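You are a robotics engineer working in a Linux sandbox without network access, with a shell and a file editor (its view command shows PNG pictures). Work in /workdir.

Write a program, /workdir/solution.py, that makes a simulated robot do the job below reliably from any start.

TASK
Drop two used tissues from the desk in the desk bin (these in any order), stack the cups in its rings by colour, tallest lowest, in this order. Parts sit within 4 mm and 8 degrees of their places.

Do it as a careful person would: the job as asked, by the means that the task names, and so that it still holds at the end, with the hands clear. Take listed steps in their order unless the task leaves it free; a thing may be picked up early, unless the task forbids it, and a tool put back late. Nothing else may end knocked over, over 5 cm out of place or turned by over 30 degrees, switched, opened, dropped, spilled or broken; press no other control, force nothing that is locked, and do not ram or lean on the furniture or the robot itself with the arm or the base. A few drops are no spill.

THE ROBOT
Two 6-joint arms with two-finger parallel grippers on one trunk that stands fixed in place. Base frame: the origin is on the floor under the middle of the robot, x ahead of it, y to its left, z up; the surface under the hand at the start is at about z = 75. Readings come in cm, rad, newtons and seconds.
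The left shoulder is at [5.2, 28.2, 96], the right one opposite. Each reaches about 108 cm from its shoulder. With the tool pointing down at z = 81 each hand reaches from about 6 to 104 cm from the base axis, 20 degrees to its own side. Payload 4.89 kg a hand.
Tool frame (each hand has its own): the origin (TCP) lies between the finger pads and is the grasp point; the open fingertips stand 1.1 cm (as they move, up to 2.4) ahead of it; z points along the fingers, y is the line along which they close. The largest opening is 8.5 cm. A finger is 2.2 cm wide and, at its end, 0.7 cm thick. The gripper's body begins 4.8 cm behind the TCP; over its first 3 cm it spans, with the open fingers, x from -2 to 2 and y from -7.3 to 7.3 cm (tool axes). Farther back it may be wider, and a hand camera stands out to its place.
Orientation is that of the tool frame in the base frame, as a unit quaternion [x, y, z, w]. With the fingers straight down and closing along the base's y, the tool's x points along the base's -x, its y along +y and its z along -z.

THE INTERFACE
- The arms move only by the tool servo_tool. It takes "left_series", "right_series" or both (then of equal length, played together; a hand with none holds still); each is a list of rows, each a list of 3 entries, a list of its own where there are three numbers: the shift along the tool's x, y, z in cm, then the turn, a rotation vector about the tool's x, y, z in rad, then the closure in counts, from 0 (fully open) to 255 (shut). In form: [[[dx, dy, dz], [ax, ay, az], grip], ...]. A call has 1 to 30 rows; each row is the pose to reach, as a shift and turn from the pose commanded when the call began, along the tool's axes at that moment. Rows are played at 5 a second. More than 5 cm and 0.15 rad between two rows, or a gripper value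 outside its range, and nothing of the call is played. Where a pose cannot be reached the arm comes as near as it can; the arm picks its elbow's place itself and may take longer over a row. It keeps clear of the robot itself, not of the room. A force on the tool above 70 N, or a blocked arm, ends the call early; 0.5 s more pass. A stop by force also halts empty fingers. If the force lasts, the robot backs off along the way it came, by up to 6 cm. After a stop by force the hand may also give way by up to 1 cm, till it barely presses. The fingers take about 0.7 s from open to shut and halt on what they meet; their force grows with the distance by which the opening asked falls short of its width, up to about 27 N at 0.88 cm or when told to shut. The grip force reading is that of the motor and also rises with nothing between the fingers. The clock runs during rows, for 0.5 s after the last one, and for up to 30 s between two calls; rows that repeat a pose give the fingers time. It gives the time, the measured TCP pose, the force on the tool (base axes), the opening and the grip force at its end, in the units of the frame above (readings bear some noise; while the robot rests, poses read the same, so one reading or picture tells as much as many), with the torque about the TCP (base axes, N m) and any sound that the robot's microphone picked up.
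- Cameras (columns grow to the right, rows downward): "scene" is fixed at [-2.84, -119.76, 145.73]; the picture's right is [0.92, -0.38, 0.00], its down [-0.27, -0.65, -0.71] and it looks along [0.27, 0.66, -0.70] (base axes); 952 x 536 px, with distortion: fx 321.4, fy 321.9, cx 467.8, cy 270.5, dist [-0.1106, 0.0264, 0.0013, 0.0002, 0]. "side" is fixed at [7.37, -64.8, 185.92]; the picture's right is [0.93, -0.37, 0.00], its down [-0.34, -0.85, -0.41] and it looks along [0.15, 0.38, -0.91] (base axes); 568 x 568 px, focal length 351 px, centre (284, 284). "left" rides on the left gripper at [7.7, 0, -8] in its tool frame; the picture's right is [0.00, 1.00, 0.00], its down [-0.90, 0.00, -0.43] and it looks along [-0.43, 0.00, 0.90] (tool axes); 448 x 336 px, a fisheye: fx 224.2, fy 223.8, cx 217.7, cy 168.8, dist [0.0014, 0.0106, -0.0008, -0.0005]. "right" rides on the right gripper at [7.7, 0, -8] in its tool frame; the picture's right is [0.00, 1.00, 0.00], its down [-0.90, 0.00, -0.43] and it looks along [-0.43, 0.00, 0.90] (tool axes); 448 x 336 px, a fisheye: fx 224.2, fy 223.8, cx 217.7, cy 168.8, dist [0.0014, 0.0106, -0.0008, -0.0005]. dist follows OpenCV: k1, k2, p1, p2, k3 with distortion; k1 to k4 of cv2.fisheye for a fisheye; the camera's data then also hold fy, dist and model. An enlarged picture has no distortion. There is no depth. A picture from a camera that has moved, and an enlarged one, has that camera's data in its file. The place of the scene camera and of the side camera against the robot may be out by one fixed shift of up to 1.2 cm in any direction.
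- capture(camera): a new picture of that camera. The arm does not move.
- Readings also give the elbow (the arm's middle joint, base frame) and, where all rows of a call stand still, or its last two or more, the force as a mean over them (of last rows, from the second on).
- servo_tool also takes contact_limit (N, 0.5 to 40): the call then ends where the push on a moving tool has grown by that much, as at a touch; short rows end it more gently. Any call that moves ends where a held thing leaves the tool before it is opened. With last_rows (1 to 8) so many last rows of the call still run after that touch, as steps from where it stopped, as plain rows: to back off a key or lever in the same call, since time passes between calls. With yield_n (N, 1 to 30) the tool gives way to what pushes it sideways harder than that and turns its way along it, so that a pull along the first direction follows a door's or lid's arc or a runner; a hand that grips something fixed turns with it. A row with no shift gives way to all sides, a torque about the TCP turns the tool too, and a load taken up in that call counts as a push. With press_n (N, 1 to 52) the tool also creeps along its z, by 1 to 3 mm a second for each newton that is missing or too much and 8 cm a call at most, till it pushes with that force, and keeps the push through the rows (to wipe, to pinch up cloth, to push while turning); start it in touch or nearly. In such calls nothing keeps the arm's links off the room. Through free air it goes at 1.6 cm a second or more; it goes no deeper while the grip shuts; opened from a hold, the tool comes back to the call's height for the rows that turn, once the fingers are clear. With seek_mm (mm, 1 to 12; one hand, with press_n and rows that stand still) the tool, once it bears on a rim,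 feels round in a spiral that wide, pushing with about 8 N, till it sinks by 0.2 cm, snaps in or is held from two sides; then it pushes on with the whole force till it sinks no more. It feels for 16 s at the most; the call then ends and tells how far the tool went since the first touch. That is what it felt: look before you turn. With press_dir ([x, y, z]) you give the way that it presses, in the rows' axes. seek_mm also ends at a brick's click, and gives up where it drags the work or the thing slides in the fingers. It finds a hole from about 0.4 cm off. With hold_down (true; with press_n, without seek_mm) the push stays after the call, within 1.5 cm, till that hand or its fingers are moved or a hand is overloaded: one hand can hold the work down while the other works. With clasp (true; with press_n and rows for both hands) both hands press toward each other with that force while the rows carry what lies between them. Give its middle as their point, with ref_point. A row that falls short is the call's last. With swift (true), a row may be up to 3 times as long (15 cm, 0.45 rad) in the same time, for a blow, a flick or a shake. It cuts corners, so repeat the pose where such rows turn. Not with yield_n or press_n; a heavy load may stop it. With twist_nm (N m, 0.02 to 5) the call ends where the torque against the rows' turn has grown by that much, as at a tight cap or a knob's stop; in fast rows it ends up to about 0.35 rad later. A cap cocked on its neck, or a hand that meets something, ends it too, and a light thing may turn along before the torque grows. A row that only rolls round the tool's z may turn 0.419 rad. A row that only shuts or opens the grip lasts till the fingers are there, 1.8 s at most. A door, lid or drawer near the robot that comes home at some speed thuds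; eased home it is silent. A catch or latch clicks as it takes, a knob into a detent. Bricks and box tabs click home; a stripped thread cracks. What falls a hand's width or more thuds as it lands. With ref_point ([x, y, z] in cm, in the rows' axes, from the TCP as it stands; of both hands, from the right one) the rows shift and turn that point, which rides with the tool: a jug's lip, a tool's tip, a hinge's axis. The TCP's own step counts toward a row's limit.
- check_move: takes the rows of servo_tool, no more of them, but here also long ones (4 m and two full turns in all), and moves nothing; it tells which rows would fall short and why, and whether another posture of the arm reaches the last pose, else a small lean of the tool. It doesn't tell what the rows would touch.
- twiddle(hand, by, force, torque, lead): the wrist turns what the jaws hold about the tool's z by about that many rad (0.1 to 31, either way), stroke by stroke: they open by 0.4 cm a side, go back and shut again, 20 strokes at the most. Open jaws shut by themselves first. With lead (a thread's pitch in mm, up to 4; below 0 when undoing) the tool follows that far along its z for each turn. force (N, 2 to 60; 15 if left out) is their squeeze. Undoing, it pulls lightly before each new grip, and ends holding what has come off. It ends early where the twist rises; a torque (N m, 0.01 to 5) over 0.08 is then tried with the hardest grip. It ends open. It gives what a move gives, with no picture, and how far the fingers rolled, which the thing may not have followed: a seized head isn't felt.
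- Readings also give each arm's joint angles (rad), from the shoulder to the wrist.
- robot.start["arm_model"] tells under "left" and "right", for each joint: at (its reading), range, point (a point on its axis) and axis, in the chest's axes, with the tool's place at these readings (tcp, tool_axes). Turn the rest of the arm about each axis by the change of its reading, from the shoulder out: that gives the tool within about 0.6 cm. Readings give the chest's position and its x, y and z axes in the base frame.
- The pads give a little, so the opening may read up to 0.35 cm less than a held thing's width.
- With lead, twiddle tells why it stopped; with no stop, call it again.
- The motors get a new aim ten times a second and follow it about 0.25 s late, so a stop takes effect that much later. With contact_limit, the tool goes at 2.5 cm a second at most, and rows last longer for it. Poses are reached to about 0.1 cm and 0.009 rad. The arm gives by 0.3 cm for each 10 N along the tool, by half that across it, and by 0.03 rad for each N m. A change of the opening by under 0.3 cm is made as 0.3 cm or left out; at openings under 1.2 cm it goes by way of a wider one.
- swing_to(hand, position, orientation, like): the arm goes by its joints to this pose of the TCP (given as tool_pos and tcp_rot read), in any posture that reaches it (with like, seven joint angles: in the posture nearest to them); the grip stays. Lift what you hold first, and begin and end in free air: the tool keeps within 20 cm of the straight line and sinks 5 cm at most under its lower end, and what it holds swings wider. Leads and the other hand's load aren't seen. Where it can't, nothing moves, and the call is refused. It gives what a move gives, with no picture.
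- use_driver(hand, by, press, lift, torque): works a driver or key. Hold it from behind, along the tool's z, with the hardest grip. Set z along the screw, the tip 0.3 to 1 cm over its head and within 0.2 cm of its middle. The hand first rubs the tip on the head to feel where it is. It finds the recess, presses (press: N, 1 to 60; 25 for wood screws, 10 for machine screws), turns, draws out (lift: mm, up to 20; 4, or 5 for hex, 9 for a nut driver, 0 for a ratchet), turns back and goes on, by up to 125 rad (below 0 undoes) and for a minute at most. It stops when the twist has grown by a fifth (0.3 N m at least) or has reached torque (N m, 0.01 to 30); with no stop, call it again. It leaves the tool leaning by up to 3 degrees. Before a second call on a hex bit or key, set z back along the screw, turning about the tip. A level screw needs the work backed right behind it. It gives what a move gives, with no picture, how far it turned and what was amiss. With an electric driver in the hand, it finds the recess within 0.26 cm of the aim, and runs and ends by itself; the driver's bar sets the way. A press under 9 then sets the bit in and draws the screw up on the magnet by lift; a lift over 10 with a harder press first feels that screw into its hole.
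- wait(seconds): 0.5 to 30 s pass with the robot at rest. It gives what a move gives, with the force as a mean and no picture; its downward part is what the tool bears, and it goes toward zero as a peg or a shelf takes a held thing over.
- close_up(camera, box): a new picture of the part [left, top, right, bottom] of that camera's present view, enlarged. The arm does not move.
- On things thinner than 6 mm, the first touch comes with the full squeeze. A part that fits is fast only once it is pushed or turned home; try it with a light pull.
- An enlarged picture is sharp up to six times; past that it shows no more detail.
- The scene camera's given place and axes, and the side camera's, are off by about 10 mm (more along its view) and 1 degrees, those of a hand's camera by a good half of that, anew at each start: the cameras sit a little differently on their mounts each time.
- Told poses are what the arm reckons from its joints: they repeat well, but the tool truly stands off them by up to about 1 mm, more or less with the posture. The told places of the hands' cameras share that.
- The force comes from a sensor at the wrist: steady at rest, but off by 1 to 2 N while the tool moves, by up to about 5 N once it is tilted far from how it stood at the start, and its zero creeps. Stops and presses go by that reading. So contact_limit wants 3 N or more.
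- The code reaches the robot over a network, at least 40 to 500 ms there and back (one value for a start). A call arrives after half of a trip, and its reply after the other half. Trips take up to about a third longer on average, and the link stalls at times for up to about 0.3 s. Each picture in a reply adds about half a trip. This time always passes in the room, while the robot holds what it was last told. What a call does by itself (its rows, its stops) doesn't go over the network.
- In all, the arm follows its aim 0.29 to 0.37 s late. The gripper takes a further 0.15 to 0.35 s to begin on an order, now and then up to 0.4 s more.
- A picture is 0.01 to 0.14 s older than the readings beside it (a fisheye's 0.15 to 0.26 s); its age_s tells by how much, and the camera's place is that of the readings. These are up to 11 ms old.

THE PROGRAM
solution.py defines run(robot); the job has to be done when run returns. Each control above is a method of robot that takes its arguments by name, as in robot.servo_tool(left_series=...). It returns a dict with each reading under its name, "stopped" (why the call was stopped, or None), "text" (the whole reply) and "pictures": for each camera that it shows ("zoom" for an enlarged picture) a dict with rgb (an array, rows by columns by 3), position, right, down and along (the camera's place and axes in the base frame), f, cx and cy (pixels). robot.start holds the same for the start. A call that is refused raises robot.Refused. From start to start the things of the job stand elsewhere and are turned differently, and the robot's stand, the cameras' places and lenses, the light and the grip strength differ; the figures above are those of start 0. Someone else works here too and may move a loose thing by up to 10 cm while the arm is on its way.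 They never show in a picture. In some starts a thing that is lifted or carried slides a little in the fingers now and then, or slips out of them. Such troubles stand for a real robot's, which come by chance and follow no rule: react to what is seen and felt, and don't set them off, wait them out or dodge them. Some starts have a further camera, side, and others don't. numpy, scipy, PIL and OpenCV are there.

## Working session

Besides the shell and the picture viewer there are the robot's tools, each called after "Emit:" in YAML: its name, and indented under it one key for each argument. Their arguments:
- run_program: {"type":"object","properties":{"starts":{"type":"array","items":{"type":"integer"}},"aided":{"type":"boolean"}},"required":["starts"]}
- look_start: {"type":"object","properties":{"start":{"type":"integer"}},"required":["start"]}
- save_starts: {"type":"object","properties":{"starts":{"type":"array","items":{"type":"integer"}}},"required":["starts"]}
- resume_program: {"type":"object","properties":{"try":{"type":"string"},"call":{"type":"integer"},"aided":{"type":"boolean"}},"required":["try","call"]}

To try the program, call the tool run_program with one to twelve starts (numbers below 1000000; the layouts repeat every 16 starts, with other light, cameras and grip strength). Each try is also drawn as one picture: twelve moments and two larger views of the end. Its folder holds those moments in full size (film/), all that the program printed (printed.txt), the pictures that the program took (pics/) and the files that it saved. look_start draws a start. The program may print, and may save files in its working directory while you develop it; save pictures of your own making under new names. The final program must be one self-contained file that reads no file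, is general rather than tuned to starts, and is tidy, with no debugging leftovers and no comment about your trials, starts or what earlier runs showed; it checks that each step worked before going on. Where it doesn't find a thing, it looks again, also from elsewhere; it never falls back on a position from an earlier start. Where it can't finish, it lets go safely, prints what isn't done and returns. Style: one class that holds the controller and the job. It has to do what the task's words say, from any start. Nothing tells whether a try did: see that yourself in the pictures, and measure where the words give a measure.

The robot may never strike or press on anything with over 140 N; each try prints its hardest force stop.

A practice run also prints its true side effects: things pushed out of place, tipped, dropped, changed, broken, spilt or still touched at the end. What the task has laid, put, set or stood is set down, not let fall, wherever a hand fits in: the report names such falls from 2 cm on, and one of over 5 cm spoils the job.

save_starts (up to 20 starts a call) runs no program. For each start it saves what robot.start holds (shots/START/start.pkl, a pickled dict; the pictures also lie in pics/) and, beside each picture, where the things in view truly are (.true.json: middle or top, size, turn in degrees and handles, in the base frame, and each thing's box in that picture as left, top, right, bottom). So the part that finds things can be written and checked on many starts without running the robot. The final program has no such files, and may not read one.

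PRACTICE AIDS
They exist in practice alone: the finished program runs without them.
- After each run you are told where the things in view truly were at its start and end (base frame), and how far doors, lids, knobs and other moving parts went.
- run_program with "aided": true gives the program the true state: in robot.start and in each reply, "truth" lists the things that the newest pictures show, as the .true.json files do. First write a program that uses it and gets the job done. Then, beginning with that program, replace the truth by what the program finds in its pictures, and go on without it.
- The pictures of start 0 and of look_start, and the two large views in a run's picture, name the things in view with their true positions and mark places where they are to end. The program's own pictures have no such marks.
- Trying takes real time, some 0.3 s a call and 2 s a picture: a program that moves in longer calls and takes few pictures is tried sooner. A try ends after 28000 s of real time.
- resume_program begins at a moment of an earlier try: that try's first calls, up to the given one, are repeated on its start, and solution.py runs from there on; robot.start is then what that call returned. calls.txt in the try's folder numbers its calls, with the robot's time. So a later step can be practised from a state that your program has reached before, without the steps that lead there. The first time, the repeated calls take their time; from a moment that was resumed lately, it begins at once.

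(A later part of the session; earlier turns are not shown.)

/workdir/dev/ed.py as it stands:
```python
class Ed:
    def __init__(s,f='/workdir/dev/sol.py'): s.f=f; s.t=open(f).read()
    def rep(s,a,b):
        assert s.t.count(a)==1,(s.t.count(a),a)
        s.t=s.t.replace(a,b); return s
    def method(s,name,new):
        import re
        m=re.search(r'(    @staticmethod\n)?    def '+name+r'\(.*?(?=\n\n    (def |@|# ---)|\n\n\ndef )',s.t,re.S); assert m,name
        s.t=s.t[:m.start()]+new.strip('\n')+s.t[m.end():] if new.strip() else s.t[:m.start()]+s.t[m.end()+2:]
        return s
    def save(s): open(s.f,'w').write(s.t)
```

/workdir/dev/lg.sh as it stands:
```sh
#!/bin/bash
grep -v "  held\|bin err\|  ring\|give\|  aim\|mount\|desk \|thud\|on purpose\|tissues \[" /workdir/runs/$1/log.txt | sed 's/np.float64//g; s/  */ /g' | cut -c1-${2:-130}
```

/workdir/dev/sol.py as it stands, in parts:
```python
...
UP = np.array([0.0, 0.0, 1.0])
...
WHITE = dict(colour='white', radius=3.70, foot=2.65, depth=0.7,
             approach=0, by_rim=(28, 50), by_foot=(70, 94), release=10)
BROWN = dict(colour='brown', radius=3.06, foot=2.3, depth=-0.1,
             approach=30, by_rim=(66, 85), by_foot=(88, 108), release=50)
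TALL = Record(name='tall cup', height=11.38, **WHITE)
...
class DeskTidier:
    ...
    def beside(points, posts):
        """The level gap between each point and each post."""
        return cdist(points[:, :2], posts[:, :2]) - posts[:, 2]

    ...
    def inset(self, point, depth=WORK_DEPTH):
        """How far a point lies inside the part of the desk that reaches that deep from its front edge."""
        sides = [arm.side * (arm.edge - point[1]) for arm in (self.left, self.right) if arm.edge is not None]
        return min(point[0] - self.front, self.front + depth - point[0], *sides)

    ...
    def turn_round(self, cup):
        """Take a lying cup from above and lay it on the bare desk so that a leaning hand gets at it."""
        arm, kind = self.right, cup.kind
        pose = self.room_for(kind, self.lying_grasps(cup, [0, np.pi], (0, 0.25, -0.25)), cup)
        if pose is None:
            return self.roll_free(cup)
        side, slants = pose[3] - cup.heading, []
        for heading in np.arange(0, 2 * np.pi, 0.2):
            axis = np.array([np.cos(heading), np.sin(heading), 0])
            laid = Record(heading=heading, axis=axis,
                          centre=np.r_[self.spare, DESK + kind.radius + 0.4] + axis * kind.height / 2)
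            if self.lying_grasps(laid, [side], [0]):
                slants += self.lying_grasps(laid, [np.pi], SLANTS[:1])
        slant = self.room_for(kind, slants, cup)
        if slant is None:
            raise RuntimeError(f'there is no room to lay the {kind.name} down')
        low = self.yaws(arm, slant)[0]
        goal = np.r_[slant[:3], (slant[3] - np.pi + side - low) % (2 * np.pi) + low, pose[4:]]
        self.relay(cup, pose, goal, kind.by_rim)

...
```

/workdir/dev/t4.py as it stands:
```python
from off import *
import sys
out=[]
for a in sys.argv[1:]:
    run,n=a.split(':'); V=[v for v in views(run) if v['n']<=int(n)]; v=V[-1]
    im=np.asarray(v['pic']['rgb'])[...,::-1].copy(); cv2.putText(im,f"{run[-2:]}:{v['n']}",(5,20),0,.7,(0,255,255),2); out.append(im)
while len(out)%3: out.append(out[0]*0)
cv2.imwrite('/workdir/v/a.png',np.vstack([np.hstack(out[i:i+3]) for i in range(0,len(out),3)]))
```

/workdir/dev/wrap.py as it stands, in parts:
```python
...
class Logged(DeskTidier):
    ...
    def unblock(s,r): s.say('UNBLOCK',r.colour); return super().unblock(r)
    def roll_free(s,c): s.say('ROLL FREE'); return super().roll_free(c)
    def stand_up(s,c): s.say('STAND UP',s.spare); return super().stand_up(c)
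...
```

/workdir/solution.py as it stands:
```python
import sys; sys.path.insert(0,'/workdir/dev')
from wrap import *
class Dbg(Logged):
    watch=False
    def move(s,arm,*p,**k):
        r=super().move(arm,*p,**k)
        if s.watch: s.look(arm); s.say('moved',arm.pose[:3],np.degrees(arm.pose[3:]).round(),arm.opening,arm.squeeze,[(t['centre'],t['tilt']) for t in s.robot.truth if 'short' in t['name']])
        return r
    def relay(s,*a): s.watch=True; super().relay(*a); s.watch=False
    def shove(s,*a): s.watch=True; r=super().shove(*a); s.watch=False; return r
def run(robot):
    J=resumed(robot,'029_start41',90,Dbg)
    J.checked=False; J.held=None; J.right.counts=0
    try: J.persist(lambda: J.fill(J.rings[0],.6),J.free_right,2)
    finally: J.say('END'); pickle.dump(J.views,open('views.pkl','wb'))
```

```bash
cd /workdir; dev/lg.sh 031_start41 150 | grep -v spot | sed -n 4,40p
```

```text
#19 t172 STAND UP [ 56. -14.01]
#19 t172 TURN OVER
#20 t172 pose [62.7 10.1 84.2] [-63. 0. 34.] gap 2.78
#21 t172 pose [ 58.3 -17.6 78.7] [107. 0. -46.] gap 2.36
#24 t185 moved [ 62.67 10.05 100. ] [-63. 0. 35.] 8.51 0.0 [([63.6, 10.1, 80.6], 165)]
#26 t187 moved [62.68 10.11 90.21] [-64. 0. 35.] 8.51 0.1 [([63.6, 10.1, 80.6], 165)]
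#28 t191 moved [62.71 10.12 84.28] [-63. -0. 34.] 8.51 0.0 [([63.6, 10.1, 80.6], 165)]
 # 30 t 194.9 ['stopped in row 2 (right hand): the held thing left the tool; the commanded pose is now the']
#34 t200 moved [62.72 10.06 99. ] [-63. -0. 34.] 5.36 0.1 [([63.2, 9.1, 79.8], 180)]
#37 t209 moved [ 58.21 -17.54 99.04] [106. 0. -46.] 5.36 0.0 [([63.2, 9.1, 79.8], 180)]
#39 t212 moved [ 58.31 -17.59 82.76] [107. -0. -46.] 5.36 0.0 [([63.2, 9.1, 79.8], 180)]
#41 t216 moved [ 58.34 -17.59 78.7 ] [106. -0. -46.] 5.36 0.1 [([63.2, 9.1, 79.8], 180)]
#44 t220 moved [ 58.27 -17.59 84.67] [106. -0. -46.] 8.15 0.1 [([63.2, 9.1, 79.8], 180)]
 # 61 t 250.5 ['right hand out of reach, approached as far as the arm can: row 2 (row 2: joint 3 at its en']
 # 62 t 251.4 ['right hand out of reach, approached as far as the arm can: row 1 (row 1: joint 3 at its en']
#65 t254 lying [63.32 9.16 79.86] head 138 tilt 178 0.76 err [0.12 0.06 0.06] 180
#65 t254 STAND UP [ 56.5 -14.01]
#65 t254 TURN OVER
#66 t254 pose [63.4 9.1 83.6] [-64. 0. 34.] gap 3.6
#67 t254 pose [ 52.7 -15.8 80.1] [ 26. 0. -46.] gap 1.32
#70 t266 moved [ 63.4 9.1 100.04] [-64. 0. 34.] 8.51 0.0 [([63.2, 9.1, 79.8], 180)]
#72 t269 moved [63.39 9.11 89.54] [-64. 0. 35.] 8.51 0.1 [([63.2, 9.1, 79.8], 180)]
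#74 t272 moved [63.39 9.04 83.65] [-64. -0. 34.] 8.51 0.1 [([63.2, 9.1, 79.8], 180)]
 # 76 t 276.1 ['stopped in row 2 (right hand): the held thing left the tool; the commanded pose is now the']
#80 t281 moved [63.41 9.09 99.03] [-65. 0. 34.] 5.47 1.3 [([63.3, 9.3, 95.2], 180)]
#83 t288 moved [ 52.72 -15.8 99.02] [ 26. -0. -46.] 5.47 1.3 [([56.0, -14.1, 98.1], 100)]
#85 t291 moved [ 52.76 -15.8 84.11] [ 26. -0. -46.] 5.47 1.3 [([56.1, -14.2, 83.2], 100)]
#87 t294 moved [ 52.75 -15.77 80.02] [ 26. 0. -46.] 5.47 1.7 [([56.1, -14.1, 79.2], 96)]
#90 t299 moved [ 52.8 -15.75 86.06] [ 26. 0. -46.] 8.15 0.1 [([56.4, -16.0, 78.1], 84)]
#90 t299 END
```

```bash
cd /workdir; sed -i 's/by_foot=(70, 94)/by_foot=(76, 102)/; s/by_foot=(88, 108)/by_foot=(92, 116)/' dev/sol.py; sed -i "s/resumed(robot,'029_start41',90,Dbg)/resumed(robot,'030_start41',49,Dbg)/; s/J.free_right,2)/J.free_right,1)/; s/J.checked=False; //" solution.py; sed -n 139p runs/030_start41/calls.txt
```

```text
139 242.1 s capture
```

Emit:
resume_program:
  try: "030_start41"
  call: 139
  aided: true

```text
start 41: the program ran to its end; ended at 280 s after 24 calls; force stops 0; side effects: none; picture: runs/032_start41/film.png
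truly, at the start (base frame, cm): used tissue middle [37.9, 31.3, 76.1], its own corners [[29.7, 39.1, 75.0], [33.8, 29.2, 77.0], [44.5, 24.6, 78.5], [42.5, 34.7, 78.3]], 69% lying open; desk bin middle [44.5, 5.2, 79.8], turned 23.0 degrees; used tissue middle [39.0, 49.4, 76.1], its own corners [[33.3, 53.0, 79.3], [33.0, 42.5, 75.2], [46.3, 43.8, 78.4], [46.3, 57.1, 75.0]], 75% lying open; tall used paper cup middle [46.6, -16.7, 80.8], turned 10.0 degrees; short used paper cup middle [30.9, -30.9, 79.8], turned 77.0 degrees; used coffee cup middle [36.6, -15.5, 78.0], turned -106.0 degrees; used coffee cup middle [47.7, -26.7, 78.0], turned -106.0 degrees; used coffee cup middle [40.3, -41.1, 78.0], turned -87.0 degrees; bottle cap middle [75.5, -28.7, 94.0], turned -90.0 degrees; drinking bottle middle [75.5, -28.5, 84.5], turned -90.0 degrees; sticky note middle [65.0, -59.0, 106.0], turned 180.0 degrees; large notebook cover middle [57.4, 29.1, 75.5], turned to -0.0 degrees (shut 0.0, open 175.0); charging plug middle [56.5, -36.9, 75.4], turned 90.0 degrees
truly, at the end (base frame, cm): used tissue middle [37.9, 31.3, 76.1], its own corners [[29.7, 39.1, 75.0], [33.8, 29.2, 77.0], [44.5, 24.6, 78.5], [42.5, 34.7, 78.3]], 69% lying open; desk bin middle [44.5, 5.2, 79.8], turned 23.0 degrees; used tissue middle [39.0, 49.4, 76.1], its own corners [[33.3, 53.0, 79.3], [33.0, 42.5, 75.2], [46.3, 43.8, 78.4], [46.3, 57.1, 75.0]], 75% lying open; tall used paper cup middle [52.6, 14.1, 81.8], turned 15.0 degrees; short used paper cup middle [54.9, -5.2, 78.1], turned 102.0 degrees; used coffee cup middle [36.6, -15.5, 78.0], turned -106.0 degrees; used coffee cup middle [47.7, -26.7, 78.0], turned -106.0 degrees; used coffee cup middle [40.3, -41.1, 78.0], turned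 -87.0 degrees; click pad middle [71.8, 7.3, 76.6], slid to -0.0 (shut 0.0, open 0.1); bottle cap middle [75.5, -28.7, 94.0], turned -90.0 degrees; down arrow key middle [77.1, -5.1, 76.6], slid to -0.0 (shut 0.0, open 0.1); up arrow key middle [77.1, -3.3, 76.6], slid to -0.0 (shut 0.0, open 0.1); forward arrow key middle [77.1, -7.0, 76.6], slid to -0.0 (shut 0.0, open 0.1); back arrow key middle [77.0, -1.3, 76.6], slid to -0.0 (shut 0.0, open 0.1); second alt key middle [77.0, 0.7, 76.6], slid to -0.0 (shut 0.0, open 0.1); second shift key middle [78.9, -4.0, 76.6], slid to -0.0 (shut 0.0, open 0.1)
truly, parts that move: large notebook cover turns from 0 (shut) to 175 (open) degrees: -0 at the start, -0 to -0 on the way, -0 at the end; alt key slides from 0 (shut) to 1 (open) mm: -0 at the start, -0 to -0 on the way, -0 at the end; click pad slides from 0 (shut) to 1 (open) mm: -0 at the start, -0 to -0 on the way, -0 at the end; laptop lid turns from 0 (shut) to 115 (open) degrees: 115.6 at the start, 115.6 to 115.6 on the way, 115.6 at the end; space key slides from 0 (shut) to 1 (open) mm: -0 at the start, -0 to -0 on the way, -0 at the end; letter v key slides from 0 (shut) to 1 (open) mm: -0 at the start, -0 to -0 on the way, -0 at the end; letter c key slides from 0 (shut) to 1 (open) mm: -0 at the start, -0 to -0 on the way, -0 at the end; letter b key slides from 0 (shut) to 1 (open) mm: -0 at the start, -0 to -0 on the way, -0 at the end
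```

```bash
cd /workdir; dev/lg.sh 032_start41 150 | grep -v spot | sed -n 4,40p; cd dev; python3 t4.py $(grep moved ../runs/032_start41/log.txt | tail -4 | head -3 | sed 's/^#\([0-9]*\) .*/032_start41:\1/')
```

```text
#10 t256 ROLL FREE
#11 t256 pose [54.3 -3.6 82.2] [-56. 0. 0.] gap 0.42
#14 t267 moved [ 54.37 -3.59 100. ] [-56. -0. 0.] 0.0 27.7 [([54.7, -5.2, 78.1], 84)]
#16 t270 moved [54.39 -3.58 88.21] [-56. -0. 0.] 0.0 28.2 [([54.7, -5.2, 78.1], 84)]
 # 17 t 272.8 ['stopped in row 12 (right hand): the force on the tool changed by as much as was asked; the']
#19 t274 moved [54.35 -3.55 83.69] [-56. -0. -0.] 0.0 27.9 [([54.9, -5.2, 78.1], 84)]
#21 t276 moved [54.78 -4.63 83.73] [-56. -0. -0.] 0.0 27.5 [([55.1, -5.6, 78.1], 84)]
#23 t278 moved [ 54.74 -4.63 100.01] [-56. -0. 0.] 0.0 27.8 [([54.9, -5.2, 78.1], 84)]
#24 t280 END
```

View /workdir/v/a.png

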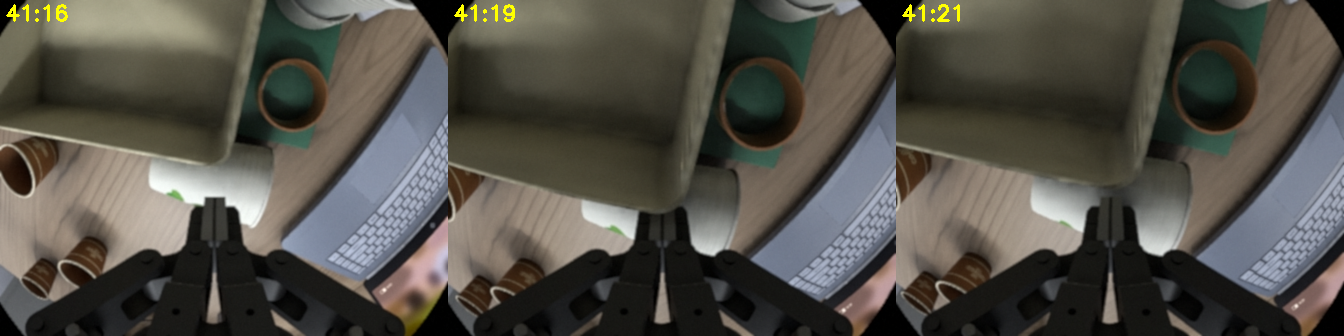

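```bash
cd /workdir/dev; cat > e.py <<'E'
from ed import Ed
e=Ed()
e.method('roll_free','''    def push_free(self, cup):
        """Push a lying cup that the fingers do not get round, sideways or lengthwise, to where it has room."""
        kind, posts = cup.kind, self.posts(cup)
        along = np.array([np.cos(cup.heading), np.sin(cup.heading), 0])
        across, body = np.cross(UP, along), cup.centre - np.outer((0.1, 0.5, 0.9), cup.axis * kind.height)
        starts = [(point - (kind.radius + 1.4) * way + 1.5 * UP, way) for way in (across, -across) for point in body]
        starts += [(body[2] - 2.9 * along + 2.4 * UP, along), (cup.centre + 2.0 * along + kind.radius * UP, -along)]
        pushes = []
        for point, way in starts:
            for length in np.arange(2.5, 16, 2.5):
                gaps = self.beside(body + length * way, posts).min(1)
                if gaps.min() < kind.foot - 0.7:
                    break
                room = min(gaps[0], kind.radius + 5, *(self.inset(p) + 4 for p in body + length * way))
                pushes.append((room - 0.1 * length, point, (length + 0.5) * way))
        pushes.sort(key=lambda push: -push[0])
        if not any(self.shove(cup, point, way) for _, point, way in pushes):
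            raise RuntimeError(f'there is no room to get at the fallen {kind.name}')
''')
e.rep('return self.roll_free(cup)','return self.push_free(cup)')
e.rep('''            for length in np.arange(2.5, 16, 2.5):
                gaps = self.beside(body + length * way, posts).min(1)
                if gaps.min() < kind.foot - 0.7:
                    break
                room = min(gaps[0], kind.radius + 5, *(self.inset(p) + 4 for p in body + length * way))
                pushes.append((room - 0.1 * length, point, (length + 0.5) * way))
        pushes.sort(key=lambda push: -push[0])
        if not any(self.shove(cup, point, way) for _, point, way in pushes):''','''            best = (-np.inf, point, None)
            for length in np.arange(2.5, 16, 2.5):
                gaps = self.beside(body + length * way, posts).min(1)
                if gaps.min() < kind.foot - 0.7:
                    break
                room = min(gaps[0], kind.radius + 5, *(self.inset(p) + 4 for p in body + length * way))
                best = max(best, (room - 0.1 * length, point, (length + 0.5) * way), key=lambda push: push[0])
            pushes.append(best)
        pushes.sort(key=lambda push: -push[0])
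        if not any(self.shove(cup, point, way) for worth, point, way in pushes if worth > 0):''')
e.save()
E
python3 e.py; sed -i "s/def roll_free(s,c): s.say('ROLL FREE'); return super().roll_free(c)/def push_free(s,c): s.say('ROLL FREE'); return super().push_free(c)/" wrap.py; sed -i "s/J.free_right,1)/J.free_right,5)/" ../solution.py
```

```text
(no output)
```

Emit:
resume_program:
  try: "030_start41"
  call: 139
  aided: true

```text
start 41: the program ran to its end; ended at 495 s after 143 calls; force stops 0; side effects: none; picture: runs/033_start41/film.png
truly, at the start (base frame, cm): used tissue middle [37.9, 31.3, 76.1], its own corners [[29.7, 39.1, 75.0], [33.8, 29.2, 77.0], [44.5, 24.6, 78.5], [42.5, 34.7, 78.3]], 69% lying open; desk bin middle [44.5, 5.2, 79.8], turned 23.0 degrees; used tissue middle [39.0, 49.4, 76.1], its own corners [[33.3, 53.0, 79.3], [33.0, 42.5, 75.2], [46.3, 43.8, 78.4], [46.3, 57.1, 75.0]], 75% lying open; tall used paper cup middle [46.6, -16.7, 80.8], turned 10.0 degrees; short used paper cup middle [30.9, -30.9, 79.8], turned 77.0 degrees; used coffee cup middle [36.6, -15.5, 78.0], turned -106.0 degrees; used coffee cup middle [47.7, -26.7, 78.0], turned -106.0 degrees; used coffee cup middle [40.3, -41.1, 78.0], turned -87.0 degrees; bottle cap middle [75.5, -28.7, 94.0], turned -90.0 degrees; drinking bottle middle [75.5, -28.5, 84.5], turned -90.0 degrees; sticky note middle [65.0, -59.0, 106.0], turned 180.0 degrees; large notebook cover middle [57.4, 29.1, 75.5], turned to -0.0 degrees (shut 0.0, open 175.0); charging plug middle [56.5, -36.9, 75.4], turned 90.0 degrees
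truly, at the end (base frame, cm): used tissue middle [37.9, 31.3, 76.1], its own corners [[29.7, 39.1, 75.0], [33.8, 29.2, 77.0], [44.5, 24.6, 78.5], [42.5, 34.7, 78.3]], 69% lying open; desk bin middle [44.5, 5.2, 79.8], turned 23.0 degrees; used tissue middle [39.0, 49.4, 76.1], its own corners [[33.3, 53.0, 79.3], [33.0, 42.5, 75.2], [46.3, 43.8, 78.4], [46.3, 57.1, 75.0]], 75% lying open; tall used paper cup middle [52.6, 14.1, 81.8], turned 15.0 degrees; short used paper cup middle [59.0, -19.1, 78.1], turned 173.0 degrees; used coffee cup middle [36.6, -15.5, 78.0], turned -106.0 degrees; used coffee cup middle [47.7, -26.7, 78.0], turned -106.0 degrees; used coffee cup middle [40.3, -41.1, 78.0], turned -87.0 degrees; bottle cap middle [75.5, -28.7, 94.0], turned -90.0 degrees; drinking bottle middle [75.5, -28.5, 84.5], turned -90.0 degrees; forward arrow key middle [77.1, -7.0, 76.6], slid to -0.0 (shut 0.0, open 0.1); down arrow key middle [77.1, -5.1, 76.6], slid to -0.0 (shut 0.0, open 0.1); end key middle [78.9, -7.1, 76.6], slid to -0.0 (shut 0.0, open 0.1); up arrow key middle [77.1, -3.3, 76.6], slid to -0.0 (shut 0.0, open 0.1); back arrow key middle [77.0, -1.3, 76.6], slid to -0.0 (shut 0.0, open 0.1); second shift key middle [78.9, -4.0, 76.6], slid to -0.0 (shut 0.0, open 0.1)
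truly, parts that move: large notebook cover turns from 0 (shut) to 175 (open) degrees: -0 at the start, -0 to -0 on the way, -0 at the end; down arrow key slides from 0 (shut) to 1 (open) mm: -0 at the start, -0 to -0 on the way, -0 at the end; up arrow key slides from 0 (shut) to 1 (open) mm: -0 at the start, -0 to -0 on the way, -0 at the end; forward arrow key slides from 0 (shut) to 1 (open) mm: -0 at the start, -0 to -0 on the way, -0 at the end; back arrow key slides from 0 (shut) to 1 (open) mm: -0 at the start, -0 to -0 on the way, -0 at the end; click pad slides from 0 (shut) to 1 (open) mm: -0 at the start, -0 to -0 on the way, -0 at the end; second alt key slides from 0 (shut) to 1 (open) mm: -0 at the start, -0 to -0 on the way, -0 at the end; second shift key slides from 0 (shut) to 1 (open) mm: -0 at the start, -0 to -0 on the way, -0 at the end
```

```bash
cd /workdir; dev/lg.sh 033_start41 130 | grep -v "spot\|100\. *\]" | sed -n 4,40p
```

```text
#10 t256 ROLL FREE
#11 t256 pose [48.8 -7.7 80.1] [-67. 0. 0.] gap 1.45
#14 t267 moved [ 48.83 -7.7 100.06] [-67. -0. -0.] 0.0 26.6 [([54.7, -5.2, 78.1], 84)]
#16 t270 moved [48.78 -7.71 86.19] [-67. -0. 0.] 0.0 26.7 [([54.7, -5.2, 78.1], 84)]
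#18 t274 moved [48.8 -7.69 80.08] [-67. -0. 0.] 0.0 26.4 [([54.7, -5.2, 78.1], 84)]
#20 t277 moved [53.87 -5.58 80.08] [-67. -0. 0.] 0.0 26.2 [([59.6, -3.0, 78.1], 84)]
#22 t280 moved [ 53.88 -5.62 100.05] [-67. -0. 0.] 0.0 26.9 [([59.6, -3.0, 78.1], 84)]
#41 t310 lying [59.87 -2.98 78.2 ] head 23 tilt 83 0.82 err [0.27 0.02 0.1 ] 84
#43 t319 STAND UP [ 59. -19.01]
#43 t319 TURN ROUND [ 59. -19.01]
#44 t319 pose [63.8 -1.3 78.7] [23. 0. 0.] gap 1.14
#45 t319 pose [ 58.9 -14.7 79.1] [-88. 0. -43.] gap 1.91
#48 t324 moved [ 63.83 -1.28 100.01] [23. -0. 0.] 8.51 0.0 [([59.6, -3.0, 78.1], 84)]
#50 t328 moved [63.91 -1.34 84.66] [23. 0. -0.] 8.51 0.0 [([59.6, -3.0, 78.1], 84)]
#52 t331 moved [63.85 -1.31 78.76] [23. 0. -0.] 8.51 0.1 [([59.6, -3.0, 78.1], 84)]
#58 t340 moved [63.87 -1.41 98.94] [23. -0. 0.] 6.84 0.3 [([59.6, -3.2, 98.2], 84)]
#60 t344 moved [ 58.94 -14.69 98.92] [92. 0. -0.] 6.84 0.7 [([59.1, -19.2, 98.2], 84)]
#62 t347 moved [ 58.86 -14.61 83.08] [92. -0. -0.] 6.84 0.4 [([59.0, -19.2, 82.3], 84)]
#64 t349 moved [ 58.88 -14.7 79.14] [92. -0. -0.] 6.84 0.9 [([59.0, -19.3, 78.4], 84)]
#67 t354 moved [ 58.87 -14.68 85.13] [92. -0. -0.] 8.24 0.1 [([59.0, -19.1, 78.1], 84)]
#86 t384 lying [ 59.03 -19.1 78.2 ] head 92 tilt 83 0.84 err [0.03 0. 0.1 ] 84
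#86 t384 STAND UP [ 53. -43.01]
#87 t384 pose [ 58.9 -14.8 78.7] [-88. 0. -26.] gap 3.0
#91 t398 SETBACK the short cup is no longer where it was
#111 t431 lying [ 59.06 -19.04 78.2 ] head 92 tilt 83 0.86 err [0.06 0.06 0.1 ] 84
#111 t431 STAND UP [ 53. -43.51]
#112 t431 pose [ 58.9 -14.7 78.7] [-88. 0. -26.] gap 3.05
#116 t445 SETBACK the short cup is no longer where it was
#136 t478 lying [ 59.05 -19.09 78.2 ] head 92 tilt 83 0.85 err [0.05 0.01 0.1 ] 84
#136 t478 STAND UP [ 53. -42.51]
#137 t478 pose [ 58.9 -14.8 78.7] [-88. 0. -26.] gap 3.07
#141 t491 SETBACK the short cup is no longer where it was
#143 t495 END
```

```bash
cd /workdir; ls dev runs | tail -70; wc -l dev/sol.py; cat solution.py
```

```text
004_start14
004_start24
004_start3
004_start5
004_start6
005_start11
006_start11
007_start16
007_start17
007_start18
007_start19
007_start20
007_start21
007_start22
007_start23
008_start18
008_start19
008_start23
009_start3
010_start20
011_start20
012_start18
012_start19
012_start20
012_start23
013_start1
013_start6
014_start1
014_start6
015_start20
015_start25
015_start26
015_start27
015_start28
015_start29
015_start30
015_start31
016_start28
017_start28
018_start28
019_start28
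020_start28
021_start28
022_start29
023_start29
024_start26
024_start27
024_start28
024_start29
025_start27
026_start27
027_start27
028_start28
028_start32
028_start33
028_start34
028_start35
028_start36
028_start37
028_start38
029_start39
029_start40
029_start41
029_start42
029_start43
029_start44
030_start41
031_start41
032_start41
033_start41
1359 dev/sol.py
import sys; sys.path.insert(0,'/workdir/dev')
from wrap import *
class Dbg(Logged):
    watch=False
    def move(s,arm,*p,**k):
        r=super().move(arm,*p,**k)
        if s.watch: s.look(arm); s.say('moved',arm.pose[:3],np.degrees(arm.pose[3:]).round(),arm.opening,arm.squeeze,[(t['centre'],t['tilt']) for t in s.robot.truth if 'short' in t['name']])
        return r
    def relay(s,*a): s.watch=True; super().relay(*a); s.watch=False
    def shove(s,*a): s.watch=True; r=super().shove(*a); s.watch=False; return r
def run(robot):
    J=resumed(robot,'030_start41',49,Dbg)
    J.held=None; J.right.counts=0
    try: J.persist(lambda: J.fill(J.rings[0],.6),J.free_right,5)
    finally: J.say('END'); pickle.dump(J.views,open('views.pkl','wb'))
```

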